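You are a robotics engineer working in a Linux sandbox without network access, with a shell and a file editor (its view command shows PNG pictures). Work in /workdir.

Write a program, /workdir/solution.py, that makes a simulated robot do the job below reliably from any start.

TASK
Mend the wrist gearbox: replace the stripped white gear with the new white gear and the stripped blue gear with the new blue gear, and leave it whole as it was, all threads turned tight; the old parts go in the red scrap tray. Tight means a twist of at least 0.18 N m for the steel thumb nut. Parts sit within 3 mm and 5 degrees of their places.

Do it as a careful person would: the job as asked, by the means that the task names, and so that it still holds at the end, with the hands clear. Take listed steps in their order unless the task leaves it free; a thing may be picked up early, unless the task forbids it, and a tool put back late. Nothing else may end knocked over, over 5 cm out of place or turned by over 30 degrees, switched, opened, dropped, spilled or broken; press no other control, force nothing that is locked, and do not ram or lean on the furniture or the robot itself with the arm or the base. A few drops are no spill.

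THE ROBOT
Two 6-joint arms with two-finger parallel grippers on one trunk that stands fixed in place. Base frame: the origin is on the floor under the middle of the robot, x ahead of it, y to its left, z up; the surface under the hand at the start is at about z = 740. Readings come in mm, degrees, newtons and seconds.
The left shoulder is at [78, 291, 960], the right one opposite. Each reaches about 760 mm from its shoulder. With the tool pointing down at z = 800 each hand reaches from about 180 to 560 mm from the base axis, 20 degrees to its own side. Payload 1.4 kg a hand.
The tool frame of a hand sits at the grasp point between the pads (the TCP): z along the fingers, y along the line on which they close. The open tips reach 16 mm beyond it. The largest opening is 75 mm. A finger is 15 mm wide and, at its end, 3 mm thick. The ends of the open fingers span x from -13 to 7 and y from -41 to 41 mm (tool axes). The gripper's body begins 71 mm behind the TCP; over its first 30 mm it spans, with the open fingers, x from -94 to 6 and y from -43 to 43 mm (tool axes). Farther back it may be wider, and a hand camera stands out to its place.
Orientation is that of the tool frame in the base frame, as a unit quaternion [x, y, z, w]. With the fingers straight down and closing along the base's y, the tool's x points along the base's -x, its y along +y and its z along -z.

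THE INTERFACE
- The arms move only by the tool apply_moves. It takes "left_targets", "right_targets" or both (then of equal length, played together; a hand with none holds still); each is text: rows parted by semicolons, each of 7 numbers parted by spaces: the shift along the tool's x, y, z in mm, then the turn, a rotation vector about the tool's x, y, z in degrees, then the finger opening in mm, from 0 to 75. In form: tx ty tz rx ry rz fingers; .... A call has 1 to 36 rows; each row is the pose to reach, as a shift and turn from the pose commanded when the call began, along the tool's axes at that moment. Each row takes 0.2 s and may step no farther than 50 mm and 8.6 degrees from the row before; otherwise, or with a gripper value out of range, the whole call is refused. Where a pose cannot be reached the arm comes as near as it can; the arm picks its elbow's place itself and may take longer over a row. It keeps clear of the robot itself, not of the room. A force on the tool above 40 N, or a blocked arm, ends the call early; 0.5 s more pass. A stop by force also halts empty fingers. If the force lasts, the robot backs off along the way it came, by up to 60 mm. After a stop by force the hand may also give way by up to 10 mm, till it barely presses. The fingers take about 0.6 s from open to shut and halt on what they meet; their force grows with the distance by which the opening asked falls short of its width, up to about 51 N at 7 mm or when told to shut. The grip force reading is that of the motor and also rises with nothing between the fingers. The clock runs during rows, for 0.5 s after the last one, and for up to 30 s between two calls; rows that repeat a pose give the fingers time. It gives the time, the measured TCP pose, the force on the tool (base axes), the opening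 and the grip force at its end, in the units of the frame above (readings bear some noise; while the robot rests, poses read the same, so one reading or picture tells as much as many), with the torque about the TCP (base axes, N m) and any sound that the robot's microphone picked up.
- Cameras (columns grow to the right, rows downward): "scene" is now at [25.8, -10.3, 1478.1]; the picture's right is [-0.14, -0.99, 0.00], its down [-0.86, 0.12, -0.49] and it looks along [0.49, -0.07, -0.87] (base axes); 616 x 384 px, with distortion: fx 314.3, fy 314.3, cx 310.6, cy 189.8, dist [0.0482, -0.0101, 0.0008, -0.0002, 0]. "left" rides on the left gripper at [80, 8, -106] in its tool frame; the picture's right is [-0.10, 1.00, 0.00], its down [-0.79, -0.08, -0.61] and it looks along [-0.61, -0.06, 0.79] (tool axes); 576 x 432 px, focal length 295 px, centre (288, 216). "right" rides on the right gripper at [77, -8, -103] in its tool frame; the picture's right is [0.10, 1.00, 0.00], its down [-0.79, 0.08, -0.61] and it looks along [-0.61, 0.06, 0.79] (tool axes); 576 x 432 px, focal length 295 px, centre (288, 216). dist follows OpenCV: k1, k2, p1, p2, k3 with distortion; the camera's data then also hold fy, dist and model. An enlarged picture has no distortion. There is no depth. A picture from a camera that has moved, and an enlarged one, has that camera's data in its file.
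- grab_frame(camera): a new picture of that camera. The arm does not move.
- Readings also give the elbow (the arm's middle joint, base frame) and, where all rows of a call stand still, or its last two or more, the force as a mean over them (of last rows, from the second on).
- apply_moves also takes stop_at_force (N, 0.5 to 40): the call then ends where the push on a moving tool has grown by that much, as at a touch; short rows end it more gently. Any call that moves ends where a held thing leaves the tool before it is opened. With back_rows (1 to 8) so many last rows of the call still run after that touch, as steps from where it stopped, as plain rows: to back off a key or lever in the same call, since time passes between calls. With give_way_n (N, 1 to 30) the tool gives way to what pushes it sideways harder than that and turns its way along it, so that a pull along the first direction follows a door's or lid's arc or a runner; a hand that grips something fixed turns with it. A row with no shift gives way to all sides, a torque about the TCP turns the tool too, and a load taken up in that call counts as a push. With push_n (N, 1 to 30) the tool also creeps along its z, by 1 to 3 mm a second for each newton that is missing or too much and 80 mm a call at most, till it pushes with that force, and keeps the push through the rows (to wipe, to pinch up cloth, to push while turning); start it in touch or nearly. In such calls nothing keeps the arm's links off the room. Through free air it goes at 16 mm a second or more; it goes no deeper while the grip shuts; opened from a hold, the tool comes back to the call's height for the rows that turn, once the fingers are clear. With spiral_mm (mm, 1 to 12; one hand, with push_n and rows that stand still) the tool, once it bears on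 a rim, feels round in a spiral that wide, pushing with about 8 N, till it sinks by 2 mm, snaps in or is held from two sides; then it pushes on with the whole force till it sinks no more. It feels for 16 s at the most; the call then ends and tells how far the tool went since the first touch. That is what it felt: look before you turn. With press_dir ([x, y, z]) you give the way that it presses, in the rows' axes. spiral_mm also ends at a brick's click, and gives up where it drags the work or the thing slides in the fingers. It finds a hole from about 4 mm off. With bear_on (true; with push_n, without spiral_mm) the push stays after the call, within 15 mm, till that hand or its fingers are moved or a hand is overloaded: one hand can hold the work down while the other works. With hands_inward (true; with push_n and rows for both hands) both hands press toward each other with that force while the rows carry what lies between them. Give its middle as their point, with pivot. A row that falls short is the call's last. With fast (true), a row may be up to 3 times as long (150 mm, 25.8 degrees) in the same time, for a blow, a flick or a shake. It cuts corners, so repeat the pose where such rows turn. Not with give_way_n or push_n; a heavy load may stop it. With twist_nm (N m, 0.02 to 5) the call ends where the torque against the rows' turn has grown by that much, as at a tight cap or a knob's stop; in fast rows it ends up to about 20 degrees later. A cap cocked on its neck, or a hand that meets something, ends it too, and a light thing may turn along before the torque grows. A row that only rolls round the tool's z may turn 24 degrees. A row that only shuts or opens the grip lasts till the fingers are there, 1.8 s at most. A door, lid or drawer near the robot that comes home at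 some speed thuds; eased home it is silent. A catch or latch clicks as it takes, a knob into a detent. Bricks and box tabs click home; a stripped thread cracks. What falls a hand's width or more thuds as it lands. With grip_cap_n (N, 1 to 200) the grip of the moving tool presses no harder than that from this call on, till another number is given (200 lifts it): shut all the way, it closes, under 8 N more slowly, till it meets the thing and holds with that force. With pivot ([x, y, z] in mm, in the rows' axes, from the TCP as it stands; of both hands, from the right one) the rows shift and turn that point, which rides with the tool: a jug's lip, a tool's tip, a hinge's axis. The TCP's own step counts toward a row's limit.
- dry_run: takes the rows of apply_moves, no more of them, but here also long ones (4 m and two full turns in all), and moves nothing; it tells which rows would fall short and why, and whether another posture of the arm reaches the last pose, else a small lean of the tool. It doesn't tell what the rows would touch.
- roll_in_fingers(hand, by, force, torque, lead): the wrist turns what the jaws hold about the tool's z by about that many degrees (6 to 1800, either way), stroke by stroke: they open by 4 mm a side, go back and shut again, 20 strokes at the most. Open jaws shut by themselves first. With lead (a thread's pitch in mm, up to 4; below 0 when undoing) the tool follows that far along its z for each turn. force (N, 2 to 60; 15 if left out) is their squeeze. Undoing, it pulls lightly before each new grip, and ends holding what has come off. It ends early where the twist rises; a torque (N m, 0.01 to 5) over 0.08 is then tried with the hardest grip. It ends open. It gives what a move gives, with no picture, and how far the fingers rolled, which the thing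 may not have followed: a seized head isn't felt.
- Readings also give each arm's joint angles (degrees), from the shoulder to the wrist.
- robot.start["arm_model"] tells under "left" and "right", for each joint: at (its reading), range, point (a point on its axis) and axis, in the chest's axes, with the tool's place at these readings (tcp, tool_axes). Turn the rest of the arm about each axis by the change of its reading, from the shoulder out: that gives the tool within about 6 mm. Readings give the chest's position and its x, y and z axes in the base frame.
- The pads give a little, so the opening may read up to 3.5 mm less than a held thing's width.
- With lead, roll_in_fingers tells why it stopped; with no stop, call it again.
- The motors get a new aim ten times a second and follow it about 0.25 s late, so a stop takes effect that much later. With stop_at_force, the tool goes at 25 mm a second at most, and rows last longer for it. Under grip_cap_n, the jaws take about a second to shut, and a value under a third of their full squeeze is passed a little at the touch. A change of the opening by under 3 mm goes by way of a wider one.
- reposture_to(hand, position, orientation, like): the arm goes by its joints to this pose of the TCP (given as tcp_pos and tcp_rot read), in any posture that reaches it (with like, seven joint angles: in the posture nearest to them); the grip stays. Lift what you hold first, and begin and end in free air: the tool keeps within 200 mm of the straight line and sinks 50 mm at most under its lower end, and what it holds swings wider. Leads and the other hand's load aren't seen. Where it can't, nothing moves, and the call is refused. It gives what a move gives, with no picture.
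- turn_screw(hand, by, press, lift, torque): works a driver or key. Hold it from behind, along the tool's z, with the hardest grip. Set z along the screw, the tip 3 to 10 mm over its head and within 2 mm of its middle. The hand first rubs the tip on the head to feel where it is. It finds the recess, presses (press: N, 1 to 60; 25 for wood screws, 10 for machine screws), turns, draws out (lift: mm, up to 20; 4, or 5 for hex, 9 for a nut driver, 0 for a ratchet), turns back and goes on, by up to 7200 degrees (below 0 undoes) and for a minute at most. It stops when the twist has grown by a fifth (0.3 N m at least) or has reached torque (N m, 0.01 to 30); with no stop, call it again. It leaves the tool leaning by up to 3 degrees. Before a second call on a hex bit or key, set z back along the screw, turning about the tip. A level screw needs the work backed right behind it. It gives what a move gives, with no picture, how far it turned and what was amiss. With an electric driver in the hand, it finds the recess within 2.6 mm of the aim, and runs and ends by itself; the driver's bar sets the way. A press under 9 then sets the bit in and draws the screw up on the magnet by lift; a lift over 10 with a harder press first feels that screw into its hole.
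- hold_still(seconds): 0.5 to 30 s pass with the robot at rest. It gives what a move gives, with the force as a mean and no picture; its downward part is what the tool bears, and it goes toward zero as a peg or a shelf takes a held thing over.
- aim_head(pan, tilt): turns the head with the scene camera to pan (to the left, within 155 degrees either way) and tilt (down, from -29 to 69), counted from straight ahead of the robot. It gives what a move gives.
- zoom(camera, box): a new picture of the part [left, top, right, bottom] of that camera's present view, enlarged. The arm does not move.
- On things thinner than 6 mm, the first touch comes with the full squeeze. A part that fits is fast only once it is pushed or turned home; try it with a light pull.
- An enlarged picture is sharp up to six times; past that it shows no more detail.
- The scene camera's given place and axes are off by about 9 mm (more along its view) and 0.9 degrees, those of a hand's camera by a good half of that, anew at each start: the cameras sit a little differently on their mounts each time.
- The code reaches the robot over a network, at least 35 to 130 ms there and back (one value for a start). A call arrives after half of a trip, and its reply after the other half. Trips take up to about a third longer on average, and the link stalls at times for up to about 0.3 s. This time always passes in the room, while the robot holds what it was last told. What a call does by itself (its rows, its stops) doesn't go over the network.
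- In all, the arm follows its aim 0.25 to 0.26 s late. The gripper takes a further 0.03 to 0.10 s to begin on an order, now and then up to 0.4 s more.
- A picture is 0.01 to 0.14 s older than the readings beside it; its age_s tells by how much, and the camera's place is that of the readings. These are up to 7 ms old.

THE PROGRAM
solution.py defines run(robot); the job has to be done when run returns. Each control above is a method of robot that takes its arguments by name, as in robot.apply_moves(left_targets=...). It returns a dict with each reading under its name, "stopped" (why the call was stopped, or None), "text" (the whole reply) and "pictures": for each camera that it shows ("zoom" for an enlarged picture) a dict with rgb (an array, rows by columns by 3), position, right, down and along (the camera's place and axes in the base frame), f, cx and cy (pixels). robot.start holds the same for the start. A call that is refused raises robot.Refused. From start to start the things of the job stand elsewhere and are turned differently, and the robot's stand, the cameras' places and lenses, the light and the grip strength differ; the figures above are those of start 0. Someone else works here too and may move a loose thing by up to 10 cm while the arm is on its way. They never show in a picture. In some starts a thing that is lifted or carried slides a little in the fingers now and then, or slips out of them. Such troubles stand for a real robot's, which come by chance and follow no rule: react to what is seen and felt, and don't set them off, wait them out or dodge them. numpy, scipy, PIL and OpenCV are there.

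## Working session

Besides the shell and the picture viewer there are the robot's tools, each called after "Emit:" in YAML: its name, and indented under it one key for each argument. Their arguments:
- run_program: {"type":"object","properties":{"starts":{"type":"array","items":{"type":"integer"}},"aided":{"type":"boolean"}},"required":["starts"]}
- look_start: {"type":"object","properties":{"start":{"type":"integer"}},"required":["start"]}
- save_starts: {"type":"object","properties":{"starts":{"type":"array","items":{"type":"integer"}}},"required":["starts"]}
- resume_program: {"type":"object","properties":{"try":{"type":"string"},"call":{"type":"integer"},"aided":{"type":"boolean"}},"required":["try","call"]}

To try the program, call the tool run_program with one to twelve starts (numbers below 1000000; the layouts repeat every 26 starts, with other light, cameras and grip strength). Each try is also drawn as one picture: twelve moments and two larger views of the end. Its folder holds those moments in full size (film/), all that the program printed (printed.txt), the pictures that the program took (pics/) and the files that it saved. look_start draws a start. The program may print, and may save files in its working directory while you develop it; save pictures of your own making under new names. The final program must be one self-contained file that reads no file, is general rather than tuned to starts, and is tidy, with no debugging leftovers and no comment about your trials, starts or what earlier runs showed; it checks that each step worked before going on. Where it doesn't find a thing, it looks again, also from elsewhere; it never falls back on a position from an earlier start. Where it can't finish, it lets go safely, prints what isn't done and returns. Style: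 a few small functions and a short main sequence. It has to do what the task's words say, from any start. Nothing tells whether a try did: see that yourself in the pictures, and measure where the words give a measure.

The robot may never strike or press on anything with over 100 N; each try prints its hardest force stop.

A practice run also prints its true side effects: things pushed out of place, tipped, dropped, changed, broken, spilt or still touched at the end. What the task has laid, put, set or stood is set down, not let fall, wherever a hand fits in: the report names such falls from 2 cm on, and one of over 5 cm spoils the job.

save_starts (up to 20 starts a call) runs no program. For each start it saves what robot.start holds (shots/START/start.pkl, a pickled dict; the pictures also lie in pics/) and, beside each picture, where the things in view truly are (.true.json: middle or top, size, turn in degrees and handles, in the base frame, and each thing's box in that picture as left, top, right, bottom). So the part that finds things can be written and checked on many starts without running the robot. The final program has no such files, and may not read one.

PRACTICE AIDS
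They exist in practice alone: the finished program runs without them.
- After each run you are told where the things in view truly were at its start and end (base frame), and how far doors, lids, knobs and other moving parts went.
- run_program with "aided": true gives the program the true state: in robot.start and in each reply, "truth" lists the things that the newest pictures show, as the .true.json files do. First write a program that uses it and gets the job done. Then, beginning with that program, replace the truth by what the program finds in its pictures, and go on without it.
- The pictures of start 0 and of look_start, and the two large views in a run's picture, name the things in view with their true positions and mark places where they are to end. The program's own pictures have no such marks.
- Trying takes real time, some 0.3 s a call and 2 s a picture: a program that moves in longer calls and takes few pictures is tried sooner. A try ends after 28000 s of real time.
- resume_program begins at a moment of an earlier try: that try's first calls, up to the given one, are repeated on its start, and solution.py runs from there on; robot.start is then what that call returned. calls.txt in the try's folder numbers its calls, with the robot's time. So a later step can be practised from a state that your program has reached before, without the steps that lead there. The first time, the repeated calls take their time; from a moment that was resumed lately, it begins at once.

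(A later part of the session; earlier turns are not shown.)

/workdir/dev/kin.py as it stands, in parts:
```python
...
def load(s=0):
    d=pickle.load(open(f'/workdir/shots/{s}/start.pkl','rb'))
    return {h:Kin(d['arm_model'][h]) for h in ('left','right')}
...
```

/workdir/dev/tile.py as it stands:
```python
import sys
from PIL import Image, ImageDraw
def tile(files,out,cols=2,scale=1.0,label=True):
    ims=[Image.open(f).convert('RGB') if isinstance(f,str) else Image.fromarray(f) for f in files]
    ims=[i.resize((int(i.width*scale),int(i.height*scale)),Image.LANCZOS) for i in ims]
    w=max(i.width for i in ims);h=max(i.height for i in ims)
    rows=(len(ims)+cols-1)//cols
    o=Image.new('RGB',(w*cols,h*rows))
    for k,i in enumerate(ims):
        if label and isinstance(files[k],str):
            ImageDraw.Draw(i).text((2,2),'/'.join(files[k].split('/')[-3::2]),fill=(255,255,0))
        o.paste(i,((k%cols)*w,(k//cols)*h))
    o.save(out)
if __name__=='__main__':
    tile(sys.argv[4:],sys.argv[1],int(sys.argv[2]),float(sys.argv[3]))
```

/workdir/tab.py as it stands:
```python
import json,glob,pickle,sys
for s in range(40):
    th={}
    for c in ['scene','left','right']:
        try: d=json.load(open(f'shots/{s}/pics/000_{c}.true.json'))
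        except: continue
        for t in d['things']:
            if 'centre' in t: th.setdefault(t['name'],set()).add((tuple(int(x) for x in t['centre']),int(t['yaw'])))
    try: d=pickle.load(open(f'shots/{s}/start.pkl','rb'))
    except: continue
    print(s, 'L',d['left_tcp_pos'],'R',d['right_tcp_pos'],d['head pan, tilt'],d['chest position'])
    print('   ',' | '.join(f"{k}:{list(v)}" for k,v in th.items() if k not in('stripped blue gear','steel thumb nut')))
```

View /tmp/a.png

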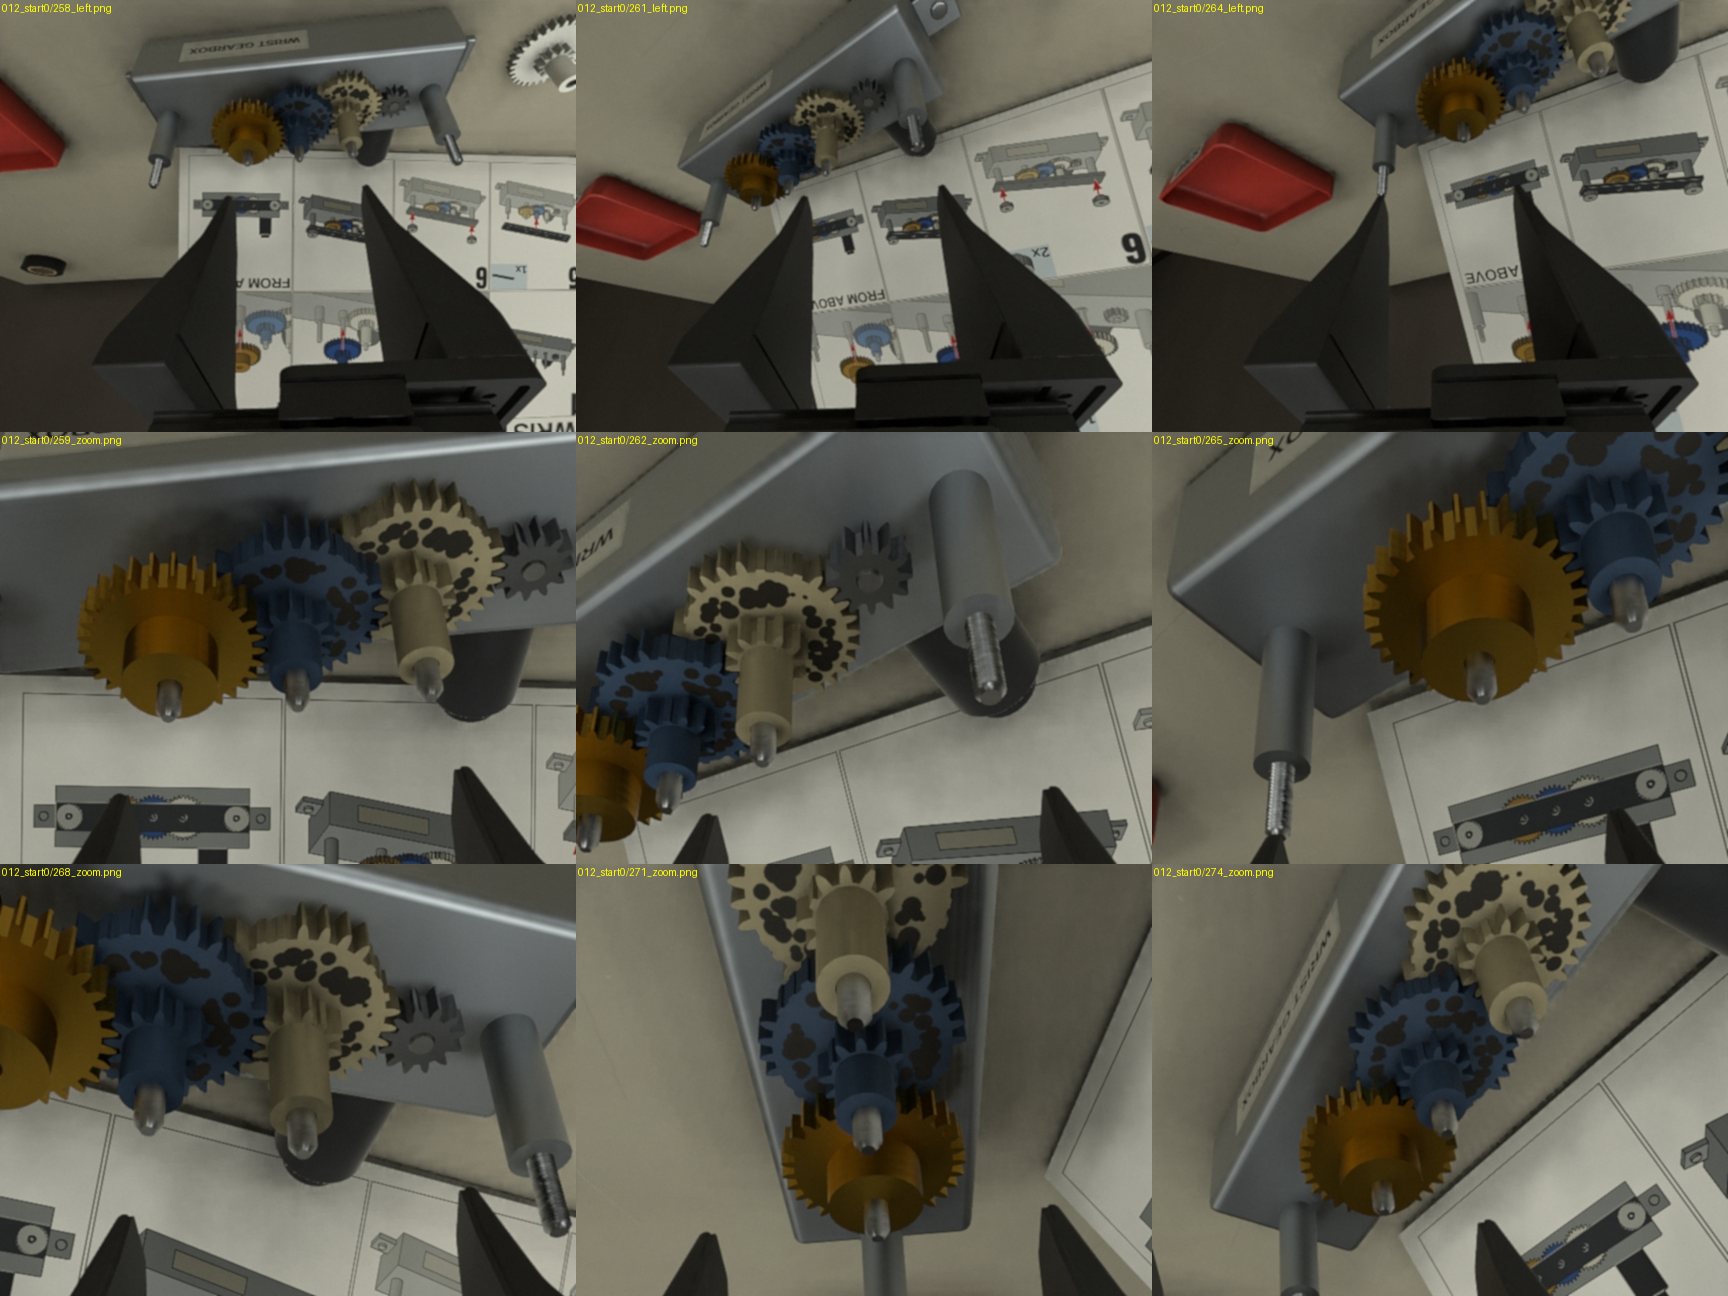

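View /tmp/b.png

```text
The path /tmp/b.png does not exist. Please provide a valid path.
```

```bash
cd /workdir; P=runs/012_start0/pics; python3 dev/tile.py /tmp/b.png 3 1 $P/330_left.png $P/333_left.png $P/336_left.png $P/331_zoom.png $P/334_zoom.png $P/337_zoom.png $P/340_zoom.png $P/350_zoom.png $P/356_zoom.png; python3 dev/tile.py /tmp/a.png 3 1 $P/157_zoom.png $P/247_left.png $P/254_zoom.png $P/283_zoom.png $P/290_left.png $P/291_zoom.png $P/301_zoom.png $P/318_zoom.png $P/327_zoom.png
```

```text
(no output)
```

View /tmp/b.png

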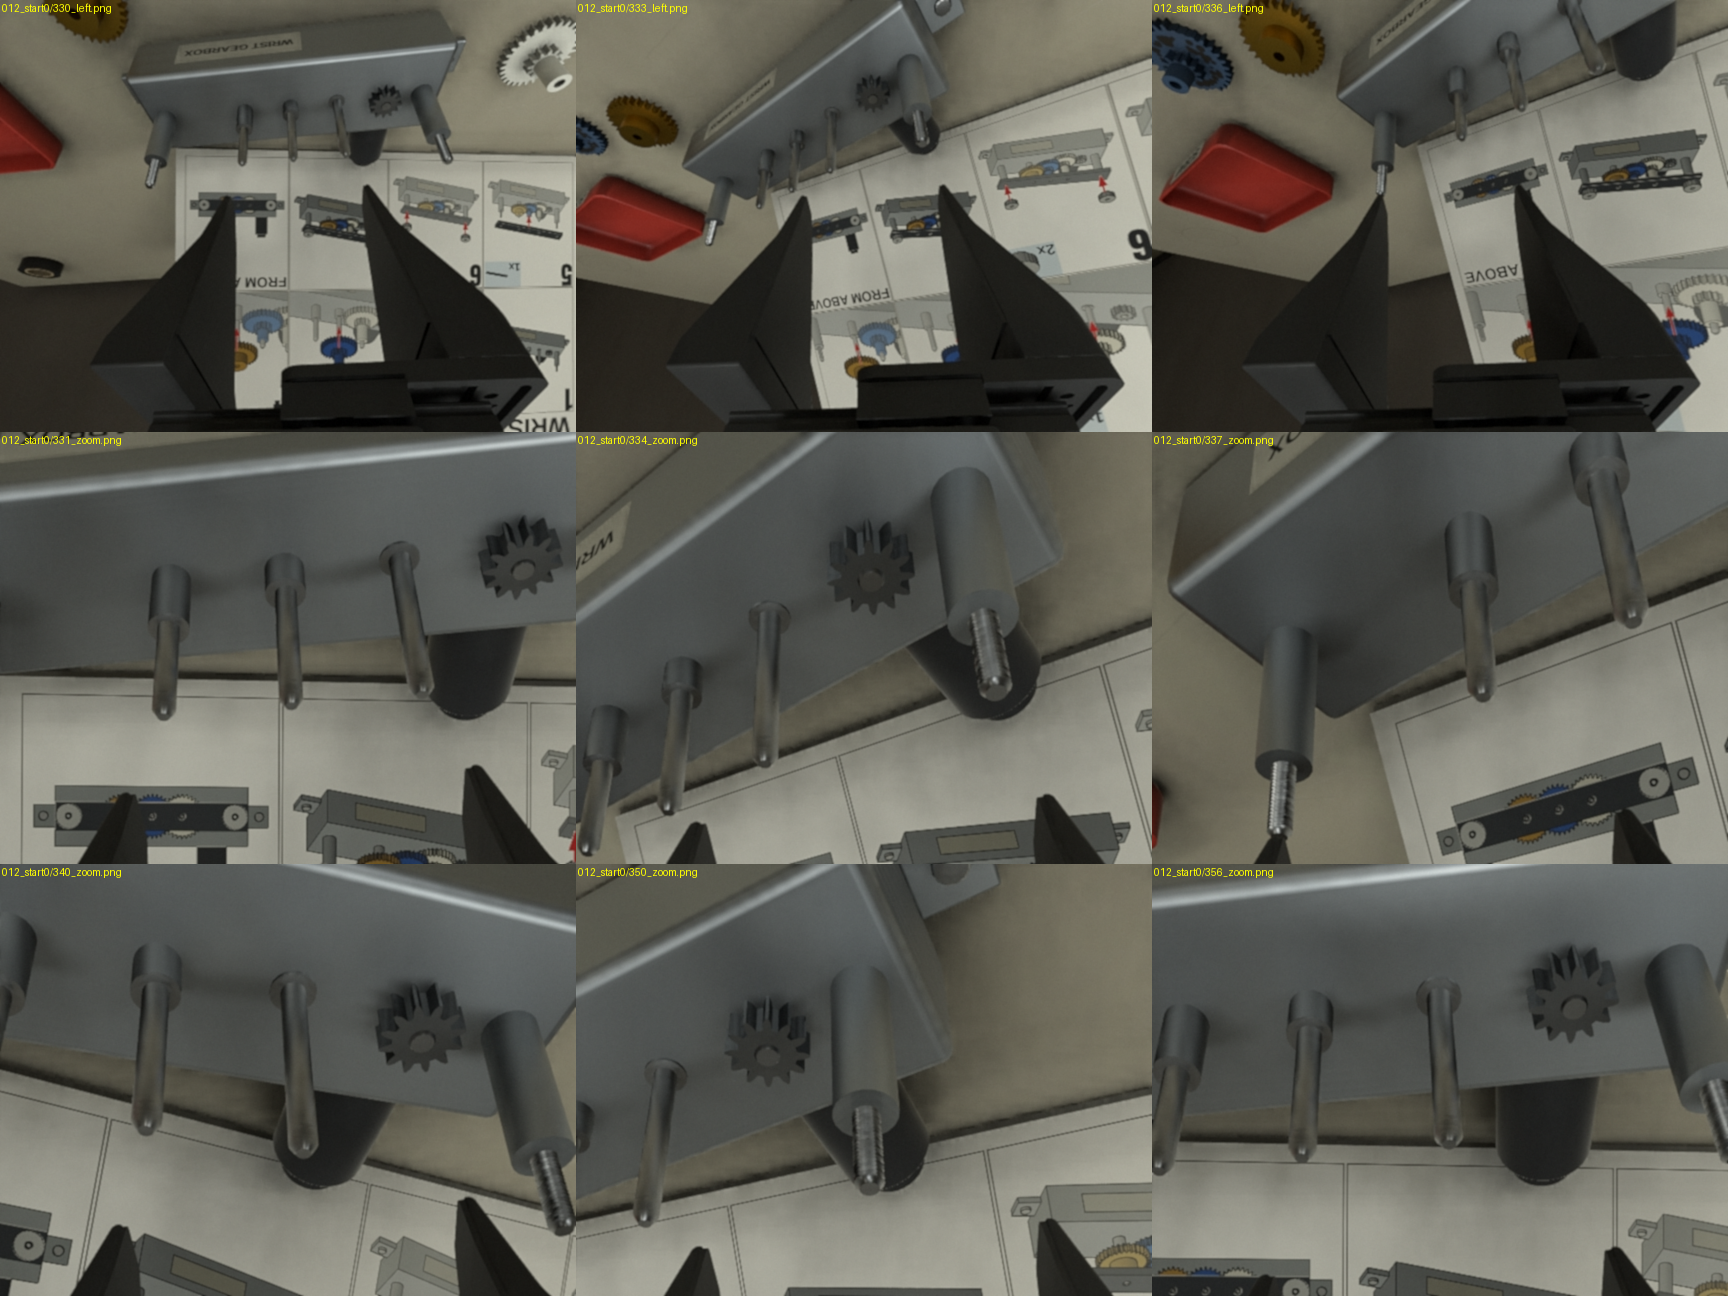

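View /tmp/a.png

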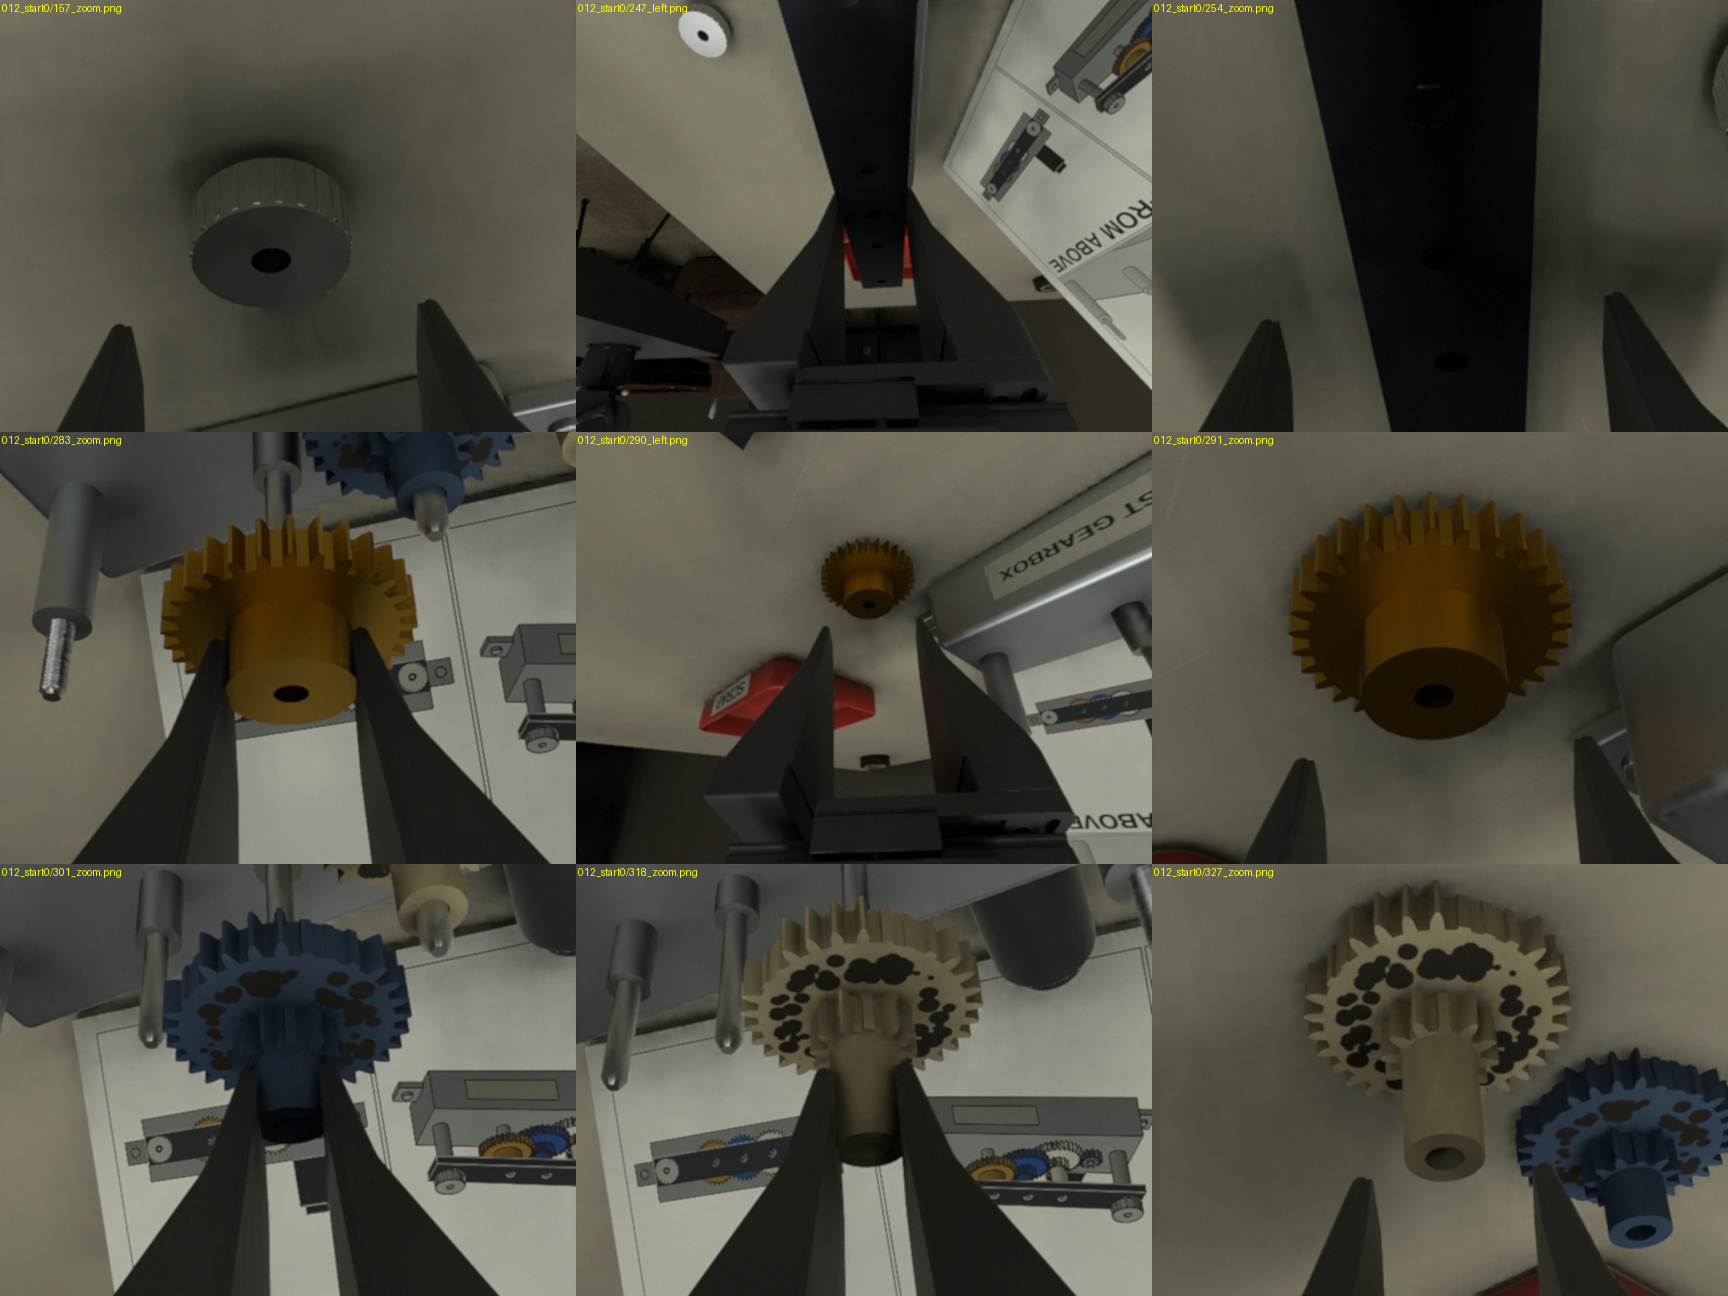

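```bash
cd /workdir; cat dev/bundle.py dev/boxfit.py; cat shots/0/pics/*scene*.true.json | python3 -c "
import json,sys
d=json.load(sys.stdin)
for t in (d if isinstance(d,list) else d.get('things',d)): print(t)
"; python3 tab.py
```

```text
from vis import *
def bundle(x,items,prior,sigs,verbose=True):
    """items: list of (view, fn(x)->(T,E,mask), param idx). prior(x)->residuals"""
    x=np.array(x,float)
    for sig in sigs:
        n=len(x);H=np.zeros((n,n));g=np.zeros(n);sc=[]
        for view,fn,ids in items:
            T,E,m=fn(x)
            idx,uv,nn,off,s=candidates(view,T,E[m],int(2.5*sig)+2)
            if not len(idx): continue
            w=s*np.exp(-.5*(off/sig)**2);j=w.argmax(1);i=np.arange(len(j));d=off[i,j];w=w[i,j];sc.append(w.mean())
            J=np.zeros((len(d),len(ids)))
            for c,k in enumerate(ids):
                for h in (1e-3,-1e-3):
                    y=x.copy();y[k]+=h;T2,E2,_=fn(y)
                    if len(E2)==len(E): break
                J[:,c]=((view.project(apply(T2,E2[m][idx,:3]))-uv)*nn).sum(1)/h
            ww=w/sig**2/4
            H[np.ix_(ids,ids)]+=J.T@(J*ww[:,None]);g[ids]+=J.T@(ww*d)
        r=prior(x);J=np.array([(prior(x+1e-4*e)-r)/1e-4 for e in np.eye(n)]).T
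        H+=J.T@J;g-=J.T@r
        x+=np.linalg.solve(H,g)
        if verbose: print(sig,round(np.mean(sc),3),end='; ',flush=True)
    return x,np.sqrt(np.diag(inv(H)))
import sys;sys.path.insert(0,'/workdir/dev')
from vis import *
from bundle import bundle
from tile import tile
import pickle,time,os
np.set_printoptions(precision=2,suppress=True,linewidth=200)
P0=dict(nutz0=93,nutz1=103,nutr=13,bore=3,post=7,hole=3.5,lx=-30.2,ly0=9,ly1=-71,lz0=6,lz1=26,lugy=124,lugx=12,lugz=4,bolty=114,boltr=4.5,boltz=7,footx=-28.5,footz=0.5,barx=15,bary=102,barz=80,casex=30,casez=40)
names=list(P0)
def seg(a,b,n):
    a=np.array(a,float);b=np.array(b,float)
    t=(np.arange(n)[:,None]+.5)/n;return np.c_[a+t*(b-a),np.tile(unit(b-a),(n,1))]
def ringn(c,r,n): return ring(c,r,2*np.pi*r/(n+.5))
def model_full(eye,p):
    E=[];tags=[]
    def add(t,e): E.append(e);tags.extend([t]*len(e))
    bx,by,bz=p['barx'],p['bary'],p['barz']
    for z in(bz,88):
        for s in(-1,1):
            add('barlong%d%d'%(z>85,s),seg((s*bx,-by,z),(s*bx,by,z),50));add('barend',seg((-bx,s*by,z),(bx,s*by,z),12))
    cyl=[]
    for s in(-1,1):
        y=88*s
        add('nuttop',ringn((0,y,p['nutz1']),p['nutr'],40));add('nutbot',ringn((0,y,p['nutz0']),p['nutr'],40))
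        add('bore',ringn((0,y,p['nutz1']),p['bore'],12));add('post',flanks(eye,0,y,p['post'],40,80,step=2.1))
        cyl+=[(0,y,p['nutr'],p['nutz0'],p['nutz1']),(0,y,7,40,80)]
        add('lugend',seg((-10,s*p['lugy'],p['lugz']),(10,s*p['lugy'],p['lugz']),10))
        add('lugfar',seg((p['lugx'],s*104,p['lugz']),(p['lugx'],s*122,p['lugz']),9))
        add('bolt',ringn((0,s*p['bolty'],p['boltz']),p['boltr'],14))
    for y in(-31.5,0,31.5): add('hole',ringn((0,y,88),p['hole'],12))
    L=[(p['lx'],p[a],p[b]) for a,b in(('ly0','lz0'),('ly1','lz0'),('ly1','lz1'),('ly0','lz1'))]
    for i in range(4): add('label%d'%i,seg(L[i-1],L[i],[10,30][i%2]))
    add('foot',seg((p['footx'],-95,p['footz']),(p['footx'],95,p['footz']),40))
    E=np.vstack(E)
    m=~hidden(E[:,:3],eye,cyl,[((-bx,-by,bz),(bx,by,88)),((-27,-101,2),(29,101,39))])
    return E,m,np.array(tags)
def model(eye,p=P0):
    E,m,_=model_full(eye,p);return E[m]
def solve(vs,T0,model):
    c=[]
    for T in search(vs[0],model,T0,keep=2):
        for a in(-4,-2,0,2,4):
            c.append(fit(vs[:1],model,T@pose((0,0,80))@pose(R=turn([0,a,0]))@pose((0,0,-80)),3,8,3))
    T=max(c,key=lambda c:c[1])[0]
    return fit(vs,model,T,3,8,1.5)
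if __name__=='__main__':
    if os.path.exists('dev/P.pkl'): P0.update(pickle.load(open('dev/P.pkl','rb')))
    D=[]
    for s in(0,2,7):
        for tag,h,gy,r,pics in pickle.load(open(f'runs/009_start{s}/log.pkl','rb')):
            if tag!='box':continue
            G=pose([490,gy,740]);vs=[View(p) for p in pics];C=campose(pics[0])
            T,sc,info=solve(vs,inv(C)@G,model)
            D.append(dict(s=s,h=h,r=r,vs=vs,T=T,sc=sc,C=C,G=G))
    print(np.array([d['sc'] for d in D]))
    use=[d for d in D if d['sc']>.5]
    n=len(names);x=np.r_[[P0[k] for k in names],np.zeros(6*len(use))];x0=x.copy();items=[]
    for k,d in enumerate(use):
        def fn(x,d=d,k=k):
            z=x[n+6*k:n+6*k+6];T=pose(z[:3],turn(z[3:]))@d['T']
            E,m,_=model_full(inv(d['T'])[:3,3],dict(zip(names,x)));return T,E,m
        d['fn']=fn
        for v in d['vs'][1:]: items.append((v,fn,list(range(n))+list(range(n+6*k,n+6*k+6))))
    sd=np.r_[[.02 if k in('bary','nutz1') and 0 else 1.5 for k in names],np.ones(6*len(use))*3]
    x,s=bundle(x,items,lambda x:(x-x0)/sd,[3,2,1.5,1,1])
    print();print({k:(round(float(a),2),round(float(b),2)) for k,a,b in zip(names,x,s)})
    P0.update(zip(names,x));pickle.dump(P0,open('dev/P.pkl','wb'))
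    st={}
    out=[]
    for d in D:
        T,sc,info=fit(d['vs'],model,d['fn'](x)[0] if 'fn' in d else d['T'],3,8,1.5)
        E,m,tags=model_full(inv(T)[:3,3],P0);tags=tags[m]
        if len(tags)==len(info['E']):
            v,idx,dd,w=info['res'][-1]
            for t,a in zip(tags[idx],w): st.setdefault(str(t),[]).append(a)
        out.append(dict(s=d['s'],h=d['h'],r=d['r'],C=d['C'],Ct=d['G']@inv(T),sc=sc));d['im']=draw(d['vs'][1],T,info['E'],1.5,info)
    print({k:round(float(np.mean(v)),2) for k,v in st.items()})
    pickle.dump(out,open('dev/poses.pkl','wb'))
    tile([D[i]['im'] for i in (3,30,40,60)],'dev/t.png',2)
{'name': 'white gear', 'centre': [495.0, 230.0, 759.0], 'size': [48.0, 48.0, 38.0], 'yaw': -79.0, 'tilt': 0, 'foot_top_z': [740.0, 778.0], 'box': [189, 181, 204, 197]}
{'name': 'blue gear', 'centre': [401.0, 212.0, 755.0], 'size': [48.0, 48.0, 29.0], 'yaw': -150.0, 'tilt': 0, 'foot_top_z': [740.0, 769.0], 'box': [195, 210, 215, 229]}
{'name': 'brass gear', 'centre': [490.0, 18.0, 809.0], 'size': [48.0, 48.0, 20.0], 'yaw': -90.0, 'tilt': 0, 'foot_top_z': [799.0, 819.0], 'box': [266, 169, 284, 178]}
{'name': 'bearing bar', 'centre': [490.0, 50.0, 824.0], 'size': [204.0, 30.0, 8.0], 'yaw': -90.0, 'tilt': 0, 'foot_top_z': [820.0, 828.0], 'box': [220, 157, 289, 176]}
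{'name': 'steel thumb nut', 'centre': [490.0, 138.0, 835.0], 'size': [26.0, 26.0, 15.0], 'yaw': -90.0, 'tilt': 0, 'foot_top_z': [828.0, 843.0], 'box': [219, 161, 231, 172]}
{'name': 'steel thumb nut', 'centre': [490.0, -38.0, 835.0], 'size': [26.0, 26.0, 15.0], 'yaw': -90.0, 'tilt': 0, 'foot_top_z': [828.0, 843.0]}
{'name': 'stripped white gear', 'centre': [490.0, 82.0, 800.0], 'size': [48.0, 48.0, 38.0], 'yaw': -90.0, 'tilt': 0, 'foot_top_z': [781.0, 819.0], 'box': [242, 172, 259, 184]}
{'name': 'stripped blue gear', 'centre': [490.0, 50.0, 804.0], 'size': [48.0, 48.0, 29.0], 'yaw': -90.0, 'tilt': 0, 'foot_top_z': [790.0, 819.0], 'box': [254, 171, 272, 180]}
{'name': 'red scrap tray', 'top': [490.0, -240.0, 744.0], 'size': [140.0, 100.0], 'yaw': -90.0}
{'name': 'red scrap tray', 'centre': [490.0, -240.0, 754.0], 'size': [150.0, 110.0, 28.0], 'yaw': -90.0, 'tilt': 0, 'foot_top_z': [740.0, 768.0], 'box': [364, 146, 402, 186]}
{'name': 'leaflet', 'centre': [683.0, 128.0, 873.0], 'size': [420.0, 193.0, 265.0], 'yaw': -99.0, 'tilt': 0, 'foot_top_z': [740.0, 1005.0], 'box': [125, 38, 305, 158]}
0 L [293.9, 157.5, 1000.3] R [260.5, -83.0, 1000.2] [-8.2, 60.3] [-0.0, -0.1, 960.1]
    white gear:[((495, 230, 759), -79)] | blue gear:[((401, 212, 755), -150)] | brass gear:[((490, 18, 809), -90)] | bearing bar:[((490, 50, 824), -90)] | stripped white gear:[((490, 82, 800), -90)] | red scrap tray:[((490, -240, 754), -90)] | leaflet:[((683, 128, 873), -99)]
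1 L [270.6, 42.9, 1000.0] R [325.0, -224.0, 1000.0] [-13.9, 51.0] [-0.1, 0.1, 960.1]
    white gear:[((398, 24, 759), -134)] | blue gear:[((575, -83, 755), 101)] | brass gear:[((490, -132, 809), -90)] | bearing bar:[((490, -100, 824), -90)] | stripped white gear:[((490, -69, 800), -90)] | red scrap tray:[((490, -390, 754), -90)]
2 L [283.5, 426.8, 997.8] R [331.0, -215.1, 1000.2] [-4.8, 54.8] [0.1, 0.0, 960.3]
    white gear:[((370, -44, 759), -78)] | blue gear:[((467, 181, 755), 163)] | brass gear:[((490, -82, 809), -90)] | bearing bar:[((490, -50, 824), -90)] | stripped white gear:[((490, -19, 800), -90)] | red scrap tray:[((490, -340, 754), -90)]
3 L [295.4, 155.1, 1030.3] R [262.7, -75.7, 1000.4] [3.4, 58.6] [-0.1, -0.2, 959.9]
    white gear:[((515, 283, 759), 161)] | blue gear:[((367, 131, 755), 6)] | brass gear:[((490, 18, 809), -90)] | bearing bar:[((490, 50, 824), -90)] | stripped white gear:[((490, 81, 800), -90)] | red scrap tray:[((490, -240, 754), -90)]
4 L [305.4, 136.3, 999.9] R [288.3, -169.3, 1000.2] [-0.3, 59.4] [-0.0, 0.1, 959.9]
    white gear:[((345, 274, 759), -6)] | blue gear:[((386, -2, 755), 58)] | brass gear:[((490, -82, 809), -90)] | bearing bar:[((490, -50, 824), -90)] | stripped white gear:[((490, -19, 800), -90)] | red scrap tray:[((490, -340, 754), -90)]
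5 L [272.0, 15.6, 1000.7] R [287.4, -269.9, 1000.5] [-9.8, 56.7] [0.1, 0.2, 959.8]
    white gear:[((565, 20, 759), 180)] | blue gear:[((433, 227, 755), -168)] | brass gear:[((490, -182, 809), -90)] | bearing bar:[((490, -150, 824), -90)] | stripped white gear:[((490, -119, 800), -90)] | red scrap tray:[((490, -440, 754), -90)]
6 L [288.8, 167.4, 1000.3] R [267.9, -54.7, 1000.2] [11.7, 54.5] [-0.0, -0.1, 959.8]
    white gear:[((562, 266, 759), 156)] | blue gear:[((588, 352, 755), -68)] | brass gear:[((490, 18, 809), -90)] | bearing bar:[((490, 50, 824), -90)] | stripped white gear:[((490, 81, 800), -90)] | red scrap tray:[((490, -240, 754), -90)]
7 L [287.1, 417.6, 998.3] R [302.3, -254.8, 999.9] [-11.6, 54.3] [0.0, -0.1, 960.2]
    white gear:[((461, 103, 759), 62)] | blue gear:[((462, 319, 755), 37)] | brass gear:[((490, -132, 809), -90)] | bearing bar:[((490, -100, 824), -90)] | stripped white gear:[((490, -69, 800), -90)] | red scrap tray:[((490, -390, 754), -90)]
8 L [272.5, 28.5, 1000.2] R [327.5, -221.8, 1000.1] [-10.4, 59.7] [-0.0, 0.1, 960.1]
    white gear:[((352, -94, 759), 135)] | blue gear:[((416, 302, 755), 67)] | brass gear:[((490, -132, 809), -90)] | bearing bar:[((490, -100, 824), -90)] | stripped white gear:[((490, -69, 800), -90)] | red scrap tray:[((490, -390, 754), -90)] | leaflet:[((718, -69, 873), -85)]
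9 L [281.5, 178.8, 1000.4] R [311.2, -123.0, 1000.0] [-0.8, 55.5] [-0.0, -0.1, 960.0]
    white gear:[((573, 217, 759), 49)] | blue gear:[((593, 315, 755), -47)] | brass gear:[((490, 18, 809), -90)] | bearing bar:[((490, 50, 824), -90)] | stripped white gear:[((490, 81, 800), -90)] | red scrap tray:[((490, -240, 754), -90)]
10 L [256.3, 94.2, 1000.0] R [286.5, -170.3, 1026.5] [-2.2, 56.7] [-0.1, 0.1, 959.9]
    white gear:[((578, 236, 759), 122)] | blue gear:[((484, 146, 755), -49)] | brass gear:[((490, -82, 809), -90)] | bearing bar:[((490, -50, 824), -90)] | stripped white gear:[((490, -19, 800), -90)] | red scrap tray:[((490, -340, 754), -90)]
11 L [305.3, 136.9, 1000.2] R [307.7, -129.3, 1000.6] [6.9, 58.8] [-0.3, 0.0, 960.0]
    white gear:[((381, 21, 759), -105)] | blue gear:[((416, 376, 755), -72)] | brass gear:[((490, 18, 809), -90)] | bearing bar:[((490, 50, 824), -90)] | stripped white gear:[((490, 81, 800), -90)] | red scrap tray:[((490, -240, 754), -90)] | leaflet:[((727, 140, 873), -107)]
12 L [268.0, 449.8, 998.3] R [233.6, -141.8, 1034.3] [-2.4, 55.5] [0.1, 0.0, 959.9]
    white gear:[((477, 317, 759), 132)] | blue gear:[((629, 299, 755), -179)] | brass gear:[((490, -82, 809), -90)] | bearing bar:[((490, -50, 824), -90)] | stripped white gear:[((490, -18, 800), -90)] | red scrap tray:[((490, -340, 754), -90)]
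13 L [311.0, 121.0, 1000.1] R [258.8, -88.8, 1000.0] [6.1, 58.2] [-0.3, -0.0, 960.0]
    white gear:[((376, 135, 759), 57)] | blue gear:[((424, 438, 755), -95)] | brass gear:[((490, 18, 809), -90)] | bearing bar:[((490, 50, 824), -90)] | stripped white gear:[((490, 81, 800), -90)] | red scrap tray:[((490, -240, 754), -90)]
14 L [262.4, 74.8, 1000.4] R [285.4, -173.6, 1000.4] [-7.6, 57.9] [0.0, -0.0, 959.8]
    white gear:[((548, 160, 759), -65)] | blue gear:[((460, 287, 755), 70)] | brass gear:[((490, -82, 809), -90)] | bearing bar:[((490, -50, 824), -90)] | stripped white gear:[((490, -19, 800), -90)] | red scrap tray:[((490, -340, 754), -90)]
15 L [298.4, 149.6, 1000.5] R [260.3, -83.1, 1000.4] [9.1, 57.7] [0.2, -0.0, 959.9]
    white gear:[((409, 283, 759), 119)] | blue gear:[((516, 425, 755), -116)] | brass gear:[((490, 18, 809), -90)] | bearing bar:[((490, 50, 824), -90)] | stripped white gear:[((490, 82, 800), -90)] | red scrap tray:[((490, -240, 754), -90)] | leaflet:[((697, 86, 873), -84)]
16 L [271.3, 37.7, 1000.2] R [299.7, -256.6, 1000.3] [-14.0, 51.3] [0.1, 0.1, 960.1]
    white gear:[((747, 54, 759), -3)] | blue gear:[((638, 11, 755), -126)] | brass gear:[((490, -182, 809), -90)] | bearing bar:[((490, -150, 824), -90)] | stripped white gear:[((490, -119, 800), -90)] | red scrap tray:[((490, -440, 754), -90)]
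17 L [265.3, 68.9, 1000.2] R [284.7, -174.3, 1000.3] [-25.5, 58.6] [-0.1, 0.1, 960.1]
    white gear:[((410, -33, 759), 103)] | blue gear:[((592, -33, 755), -165)] | brass gear:[((490, -132, 809), -90)] | bearing bar:[((490, -100, 824), -90)] | stripped white gear:[((490, -69, 800), -90)] | red scrap tray:[((490, -390, 754), -90)]
18 L [269.9, 48.8, 999.9] R [296.2, -261.1, 1000.1] [-15.5, 57.4] [0.0, 0.1, 960.0]
    white gear:[((452, 104, 759), 108)] | blue gear:[((575, 241, 755), -177)] | brass gear:[((490, -182, 809), -90)] | bearing bar:[((490, -150, 824), -90)] | stripped white gear:[((490, -119, 800), -90)] | red scrap tray:[((490, -440, 754), -90)] | leaflet:[((700, -188, 873), -80)]
19 L [303.9, 139.8, 1000.0] R [310.3, -123.6, 1000.2] [-9.9, 58.5] [-0.1, 0.0, 960.0]
    white gear:[((421, 277, 759), 98)] | blue gear:[((599, -116, 755), -165)] | brass gear:[((490, -82, 809), -90)] | bearing bar:[((490, -50, 824), -90)] | stripped white gear:[((490, -19, 800), -90)] | red scrap tray:[((490, -340, 754), -90)]
20 L [271.0, 37.9, 999.9] R [313.9, -239.2, 1000.4] [-11.9, 59.1] [0.1, -0.1, 959.9]
    white gear:[((428, 125, 759), 53)] | blue gear:[((348, -31, 755), -97)] | brass gear:[((490, -182, 809), -90)] | bearing bar:[((490, -150, 824), -90)] | stripped white gear:[((490, -119, 800), -90)] | red scrap tray:[((490, -440, 754), -90)] | leaflet:[((718, -149, 873), -97)]
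21 L [264.4, 72.0, 1000.2] R [287.5, -169.4, 999.8] [-14.2, 61.5] [-0.0, -0.0, 959.8]
    white gear:[((384, 214, 759), -122)] | blue gear:[((373, 60, 755), -54)] | brass gear:[((490, -82, 809), -90)] | bearing bar:[((490, -50, 824), -90)] | stripped white gear:[((490, -19, 800), -90)] | red scrap tray:[((490, -340, 754), -90)] | leaflet:[((694, -160, 873), -88)]
22 L [289.9, 165.3, 1000.2] R [260.4, -85.1, 1000.1] [7.3, 57.6] [-0.0, 0.0, 959.9]
    white gear:[((583, 217, 759), 102)] | blue gear:[((575, 387, 755), -38)] | brass gear:[((490, 18, 809), -90)] | bearing bar:[((490, 50, 824), -90)] | stripped white gear:[((490, 81, 800), -90)] | red scrap tray:[((490, -240, 754), -90)]
23 L [252.5, 102.6, 1023.7] R [293.7, -158.2, 1000.4] [-10.0, 58.6] [-0.3, 0.1, 960.0]
    white gear:[((561, 195, 759), 28)] | blue gear:[((406, 109, 755), -82)] | brass gear:[((490, -82, 809), -90)] | bearing bar:[((490, -50, 824), -90)] | stripped white gear:[((490, -19, 800), -90)] | red scrap tray:[((490, -340, 754), -90)]
24 L [252.3, 104.2, 1030.3] R [291.3, -162.9, 1000.3] [-11.1, 57.2] [0.1, 0.1, 960.1]
    white gear:[((502, 131, 759), -155)] | blue gear:[((619, 343, 755), -173)] | brass gear:[((490, -82, 809), -90)] | bearing bar:[((490, -50, 824), -90)] | stripped white gear:[((490, -19, 800), -90)] | red scrap tray:[((490, -340, 754), -90)] | leaflet:[((699, -64, 873), -91)]
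25 L [326.7, 220.7, 1000.2] R [266.8, -61.1, 1000.2] [-6.4, 61.6] [0.0, 0.0, 960.0]
    white gear:[((621, 284, 759), -72)] | blue gear:[((337, 60, 755), -159)] | brass gear:[((490, 18, 809), -90)] | bearing bar:[((490, 50, 824), -90)] | stripped white gear:[((490, 81, 800), -90)] | red scrap tray:[((490, -240, 754), -90)]
26 L [305.5, 134.1, 1000.6] R [258.7, -88.1, 1000.2] [-3.3, 58.9] [-0.2, -0.0, 960.0]
    white gear:[((495, 230, 759), -79)] | blue gear:[((401, 212, 755), -150)] | brass gear:[((490, 18, 809), -90)] | bearing bar:[((490, 50, 824), -90)] | stripped white gear:[((490, 82, 800), -90)] | red scrap tray:[((490, -240, 754), -90)] | leaflet:[((683, 128, 873), -99)]
27 L [268.8, 47.1, 1000.3] R [287.1, -170.4, 1000.1] [-16.2, 58.4] [-0.1, 0.0, 959.8]
    white gear:[((398, 24, 759), -134)] | blue gear:[((575, -83, 755), 101)] | brass gear:[((490, -132, 809), -90)] | bearing bar:[((490, -100, 824), -90)] | stripped white gear:[((490, -69, 800), -90)] | red scrap tray:[((490, -390, 754), -90)]
28 L [261.9, 80.4, 1000.1] R [317.2, -235.3, 1000.0] [-14.0, 59.4] [0.0, 0.3, 960.1]
    white gear:[((370, -44, 759), -78)] | blue gear:[((467, 181, 755), 163)] | brass gear:[((490, -82, 809), -90)] | bearing bar:[((490, -50, 824), -90)] | stripped white gear:[((490, -19, 800), -90)] | red scrap tray:[((490, -340, 754), -90)]
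29 L [240.1, 479.8, 1031.7] R [268.2, -55.2, 1000.2] [-14.5, 60.6] [-0.0, -0.1, 960.0]
    white gear:[((515, 283, 759), 161)] | blue gear:[((367, 131, 755), 6)] | brass gear:[((490, 18, 809), -90)] | bearing bar:[((490, 50, 824), -90)] | stripped white gear:[((490, 81, 800), -90)] | red scrap tray:[((490, -240, 754), -90)]
30 L [265.3, 69.3, 1000.2] R [246.9, -118.2, 1033.1] [-9.5, 61.0] [-0.1, 0.1, 959.9]
    white gear:[((345, 274, 759), -6)] | blue gear:[((386, -2, 755), 58)] | brass gear:[((490, -82, 809), -90)] | bearing bar:[((490, -50, 824), -90)] | stripped white gear:[((490, -19, 800), -90)] | red scrap tray:[((490, -340, 754), -90)]
31 L [298.0, 395.6, 997.3] R [321.1, -228.7, 1000.4] [-25.2, 55.7] [0.1, 0.0, 959.9]
    white gear:[((565, 20, 759), 180)] | blue gear:[((433, 227, 755), -168)] | brass gear:[((490, -182, 809), -90)] | bearing bar:[((490, -150, 824), -90)] | stripped white gear:[((490, -119, 800), -90)] | red scrap tray:[((490, -440, 754), -90)]
32 L [331.8, 213.6, 1000.0] R [309.5, -125.3, 1000.3] [6.2, 50.4] [-0.1, 0.1, 960.1]
    white gear:[((562, 266, 759), 156)] | blue gear:[((588, 352, 755), -68)] | brass gear:[((490, 18, 809), -90)] | bearing bar:[((490, 50, 824), -90)] | stripped white gear:[((490, 81, 800), -90)] | red scrap tray:[((490, -240, 754), -90)]
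33 L [286.7, 417.7, 998.2] R [318.0, -234.3, 1000.2] [-2.3, 56.2] [0.2, -0.1, 960.1]
    white gear:[((461, 103, 759), 62)] | blue gear:[((462, 319, 755), 37)] | brass gear:[((490, -132, 809), -90)] | bearing bar:[((490, -100, 824), -90)] | stripped white gear:[((490, -69, 800), -90)] | red scrap tray:[((490, -390, 754), -90)]
34 L [266.7, 60.6, 1000.2] R [304.3, -252.6, 1000.1] [4.0, 56.6] [-0.1, 0.0, 959.9]
    white gear:[((352, -94, 759), 135)] | blue gear:[((416, 302, 755), 67)] | brass gear:[((490, -132, 809), -90)] | bearing bar:[((490, -100, 824), -90)] | stripped white gear:[((490, -69, 800), -90)] | red scrap tray:[((490, -390, 754), -90)]
35 L [245.9, 479.4, 999.9] R [266.7, -59.1, 1000.4] [0.0, 58.8] [0.2, 0.1, 959.9]
    white gear:[((573, 217, 759), 49)] | blue gear:[((593, 315, 755), -47)] | brass gear:[((490, 18, 809), -90)] | bearing bar:[((490, 50, 824), -90)] | stripped white gear:[((490, 81, 800), -90)] | red scrap tray:[((490, -240, 754), -90)]
36 L [271.7, 444.7, 998.4] R [309.9, -126.3, 1000.5] [-2.3, 56.1] [-0.0, -0.1, 960.0]
    white gear:[((578, 236, 759), 122)] | blue gear:[((484, 146, 755), -49)] | brass gear:[((490, -82, 809), -90)] | bearing bar:[((490, -50, 824), -90)] | stripped white gear:[((490, -19, 800), -90)] | red scrap tray:[((490, -340, 754), -90)]
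37 L [291.4, 163.7, 1000.1] R [304.2, -137.2, 1000.5] [-9.8, 68.8] [-0.1, -0.0, 959.9]
    white gear:[((381, 21, 759), -105)] | blue gear:[((416, 376, 755), -72)] | brass gear:[((490, 18, 809), -90)] | bearing bar:[((490, 50, 824), -90)] | stripped white gear:[((490, 81, 800), -90)] | red scrap tray:[((490, -240, 754), -90)]
38 L [268.1, 449.5, 997.7] R [293.6, -157.3, 1000.5] [-12.4, 48.5] [-0.2, 0.1, 960.2]
    white gear:[((477, 317, 759), 132)] | blue gear:[((629, 299, 755), -179)] | brass gear:[((490, -82, 809), -90)] | bearing bar:[((490, -50, 824), -90)] | stripped white gear:[((490, -19, 800), -90)] | red scrap tray:[((490, -340, 754), -90)]
39 L [305.5, 134.7, 1000.3] R [308.2, -128.0, 1000.4] [3.5, 50.9] [-0.0, -0.1, 960.1]
    white gear:[((376, 135, 759), 57)] | blue gear:[((424, 438, 755), -95)] | brass gear:[((490, 18, 809), -90)] | bearing bar:[((490, 50, 824), -90)] | stripped white gear:[((490, 81, 800), -90)] | red scrap tray:[((490, -240, 754), -90)]
```

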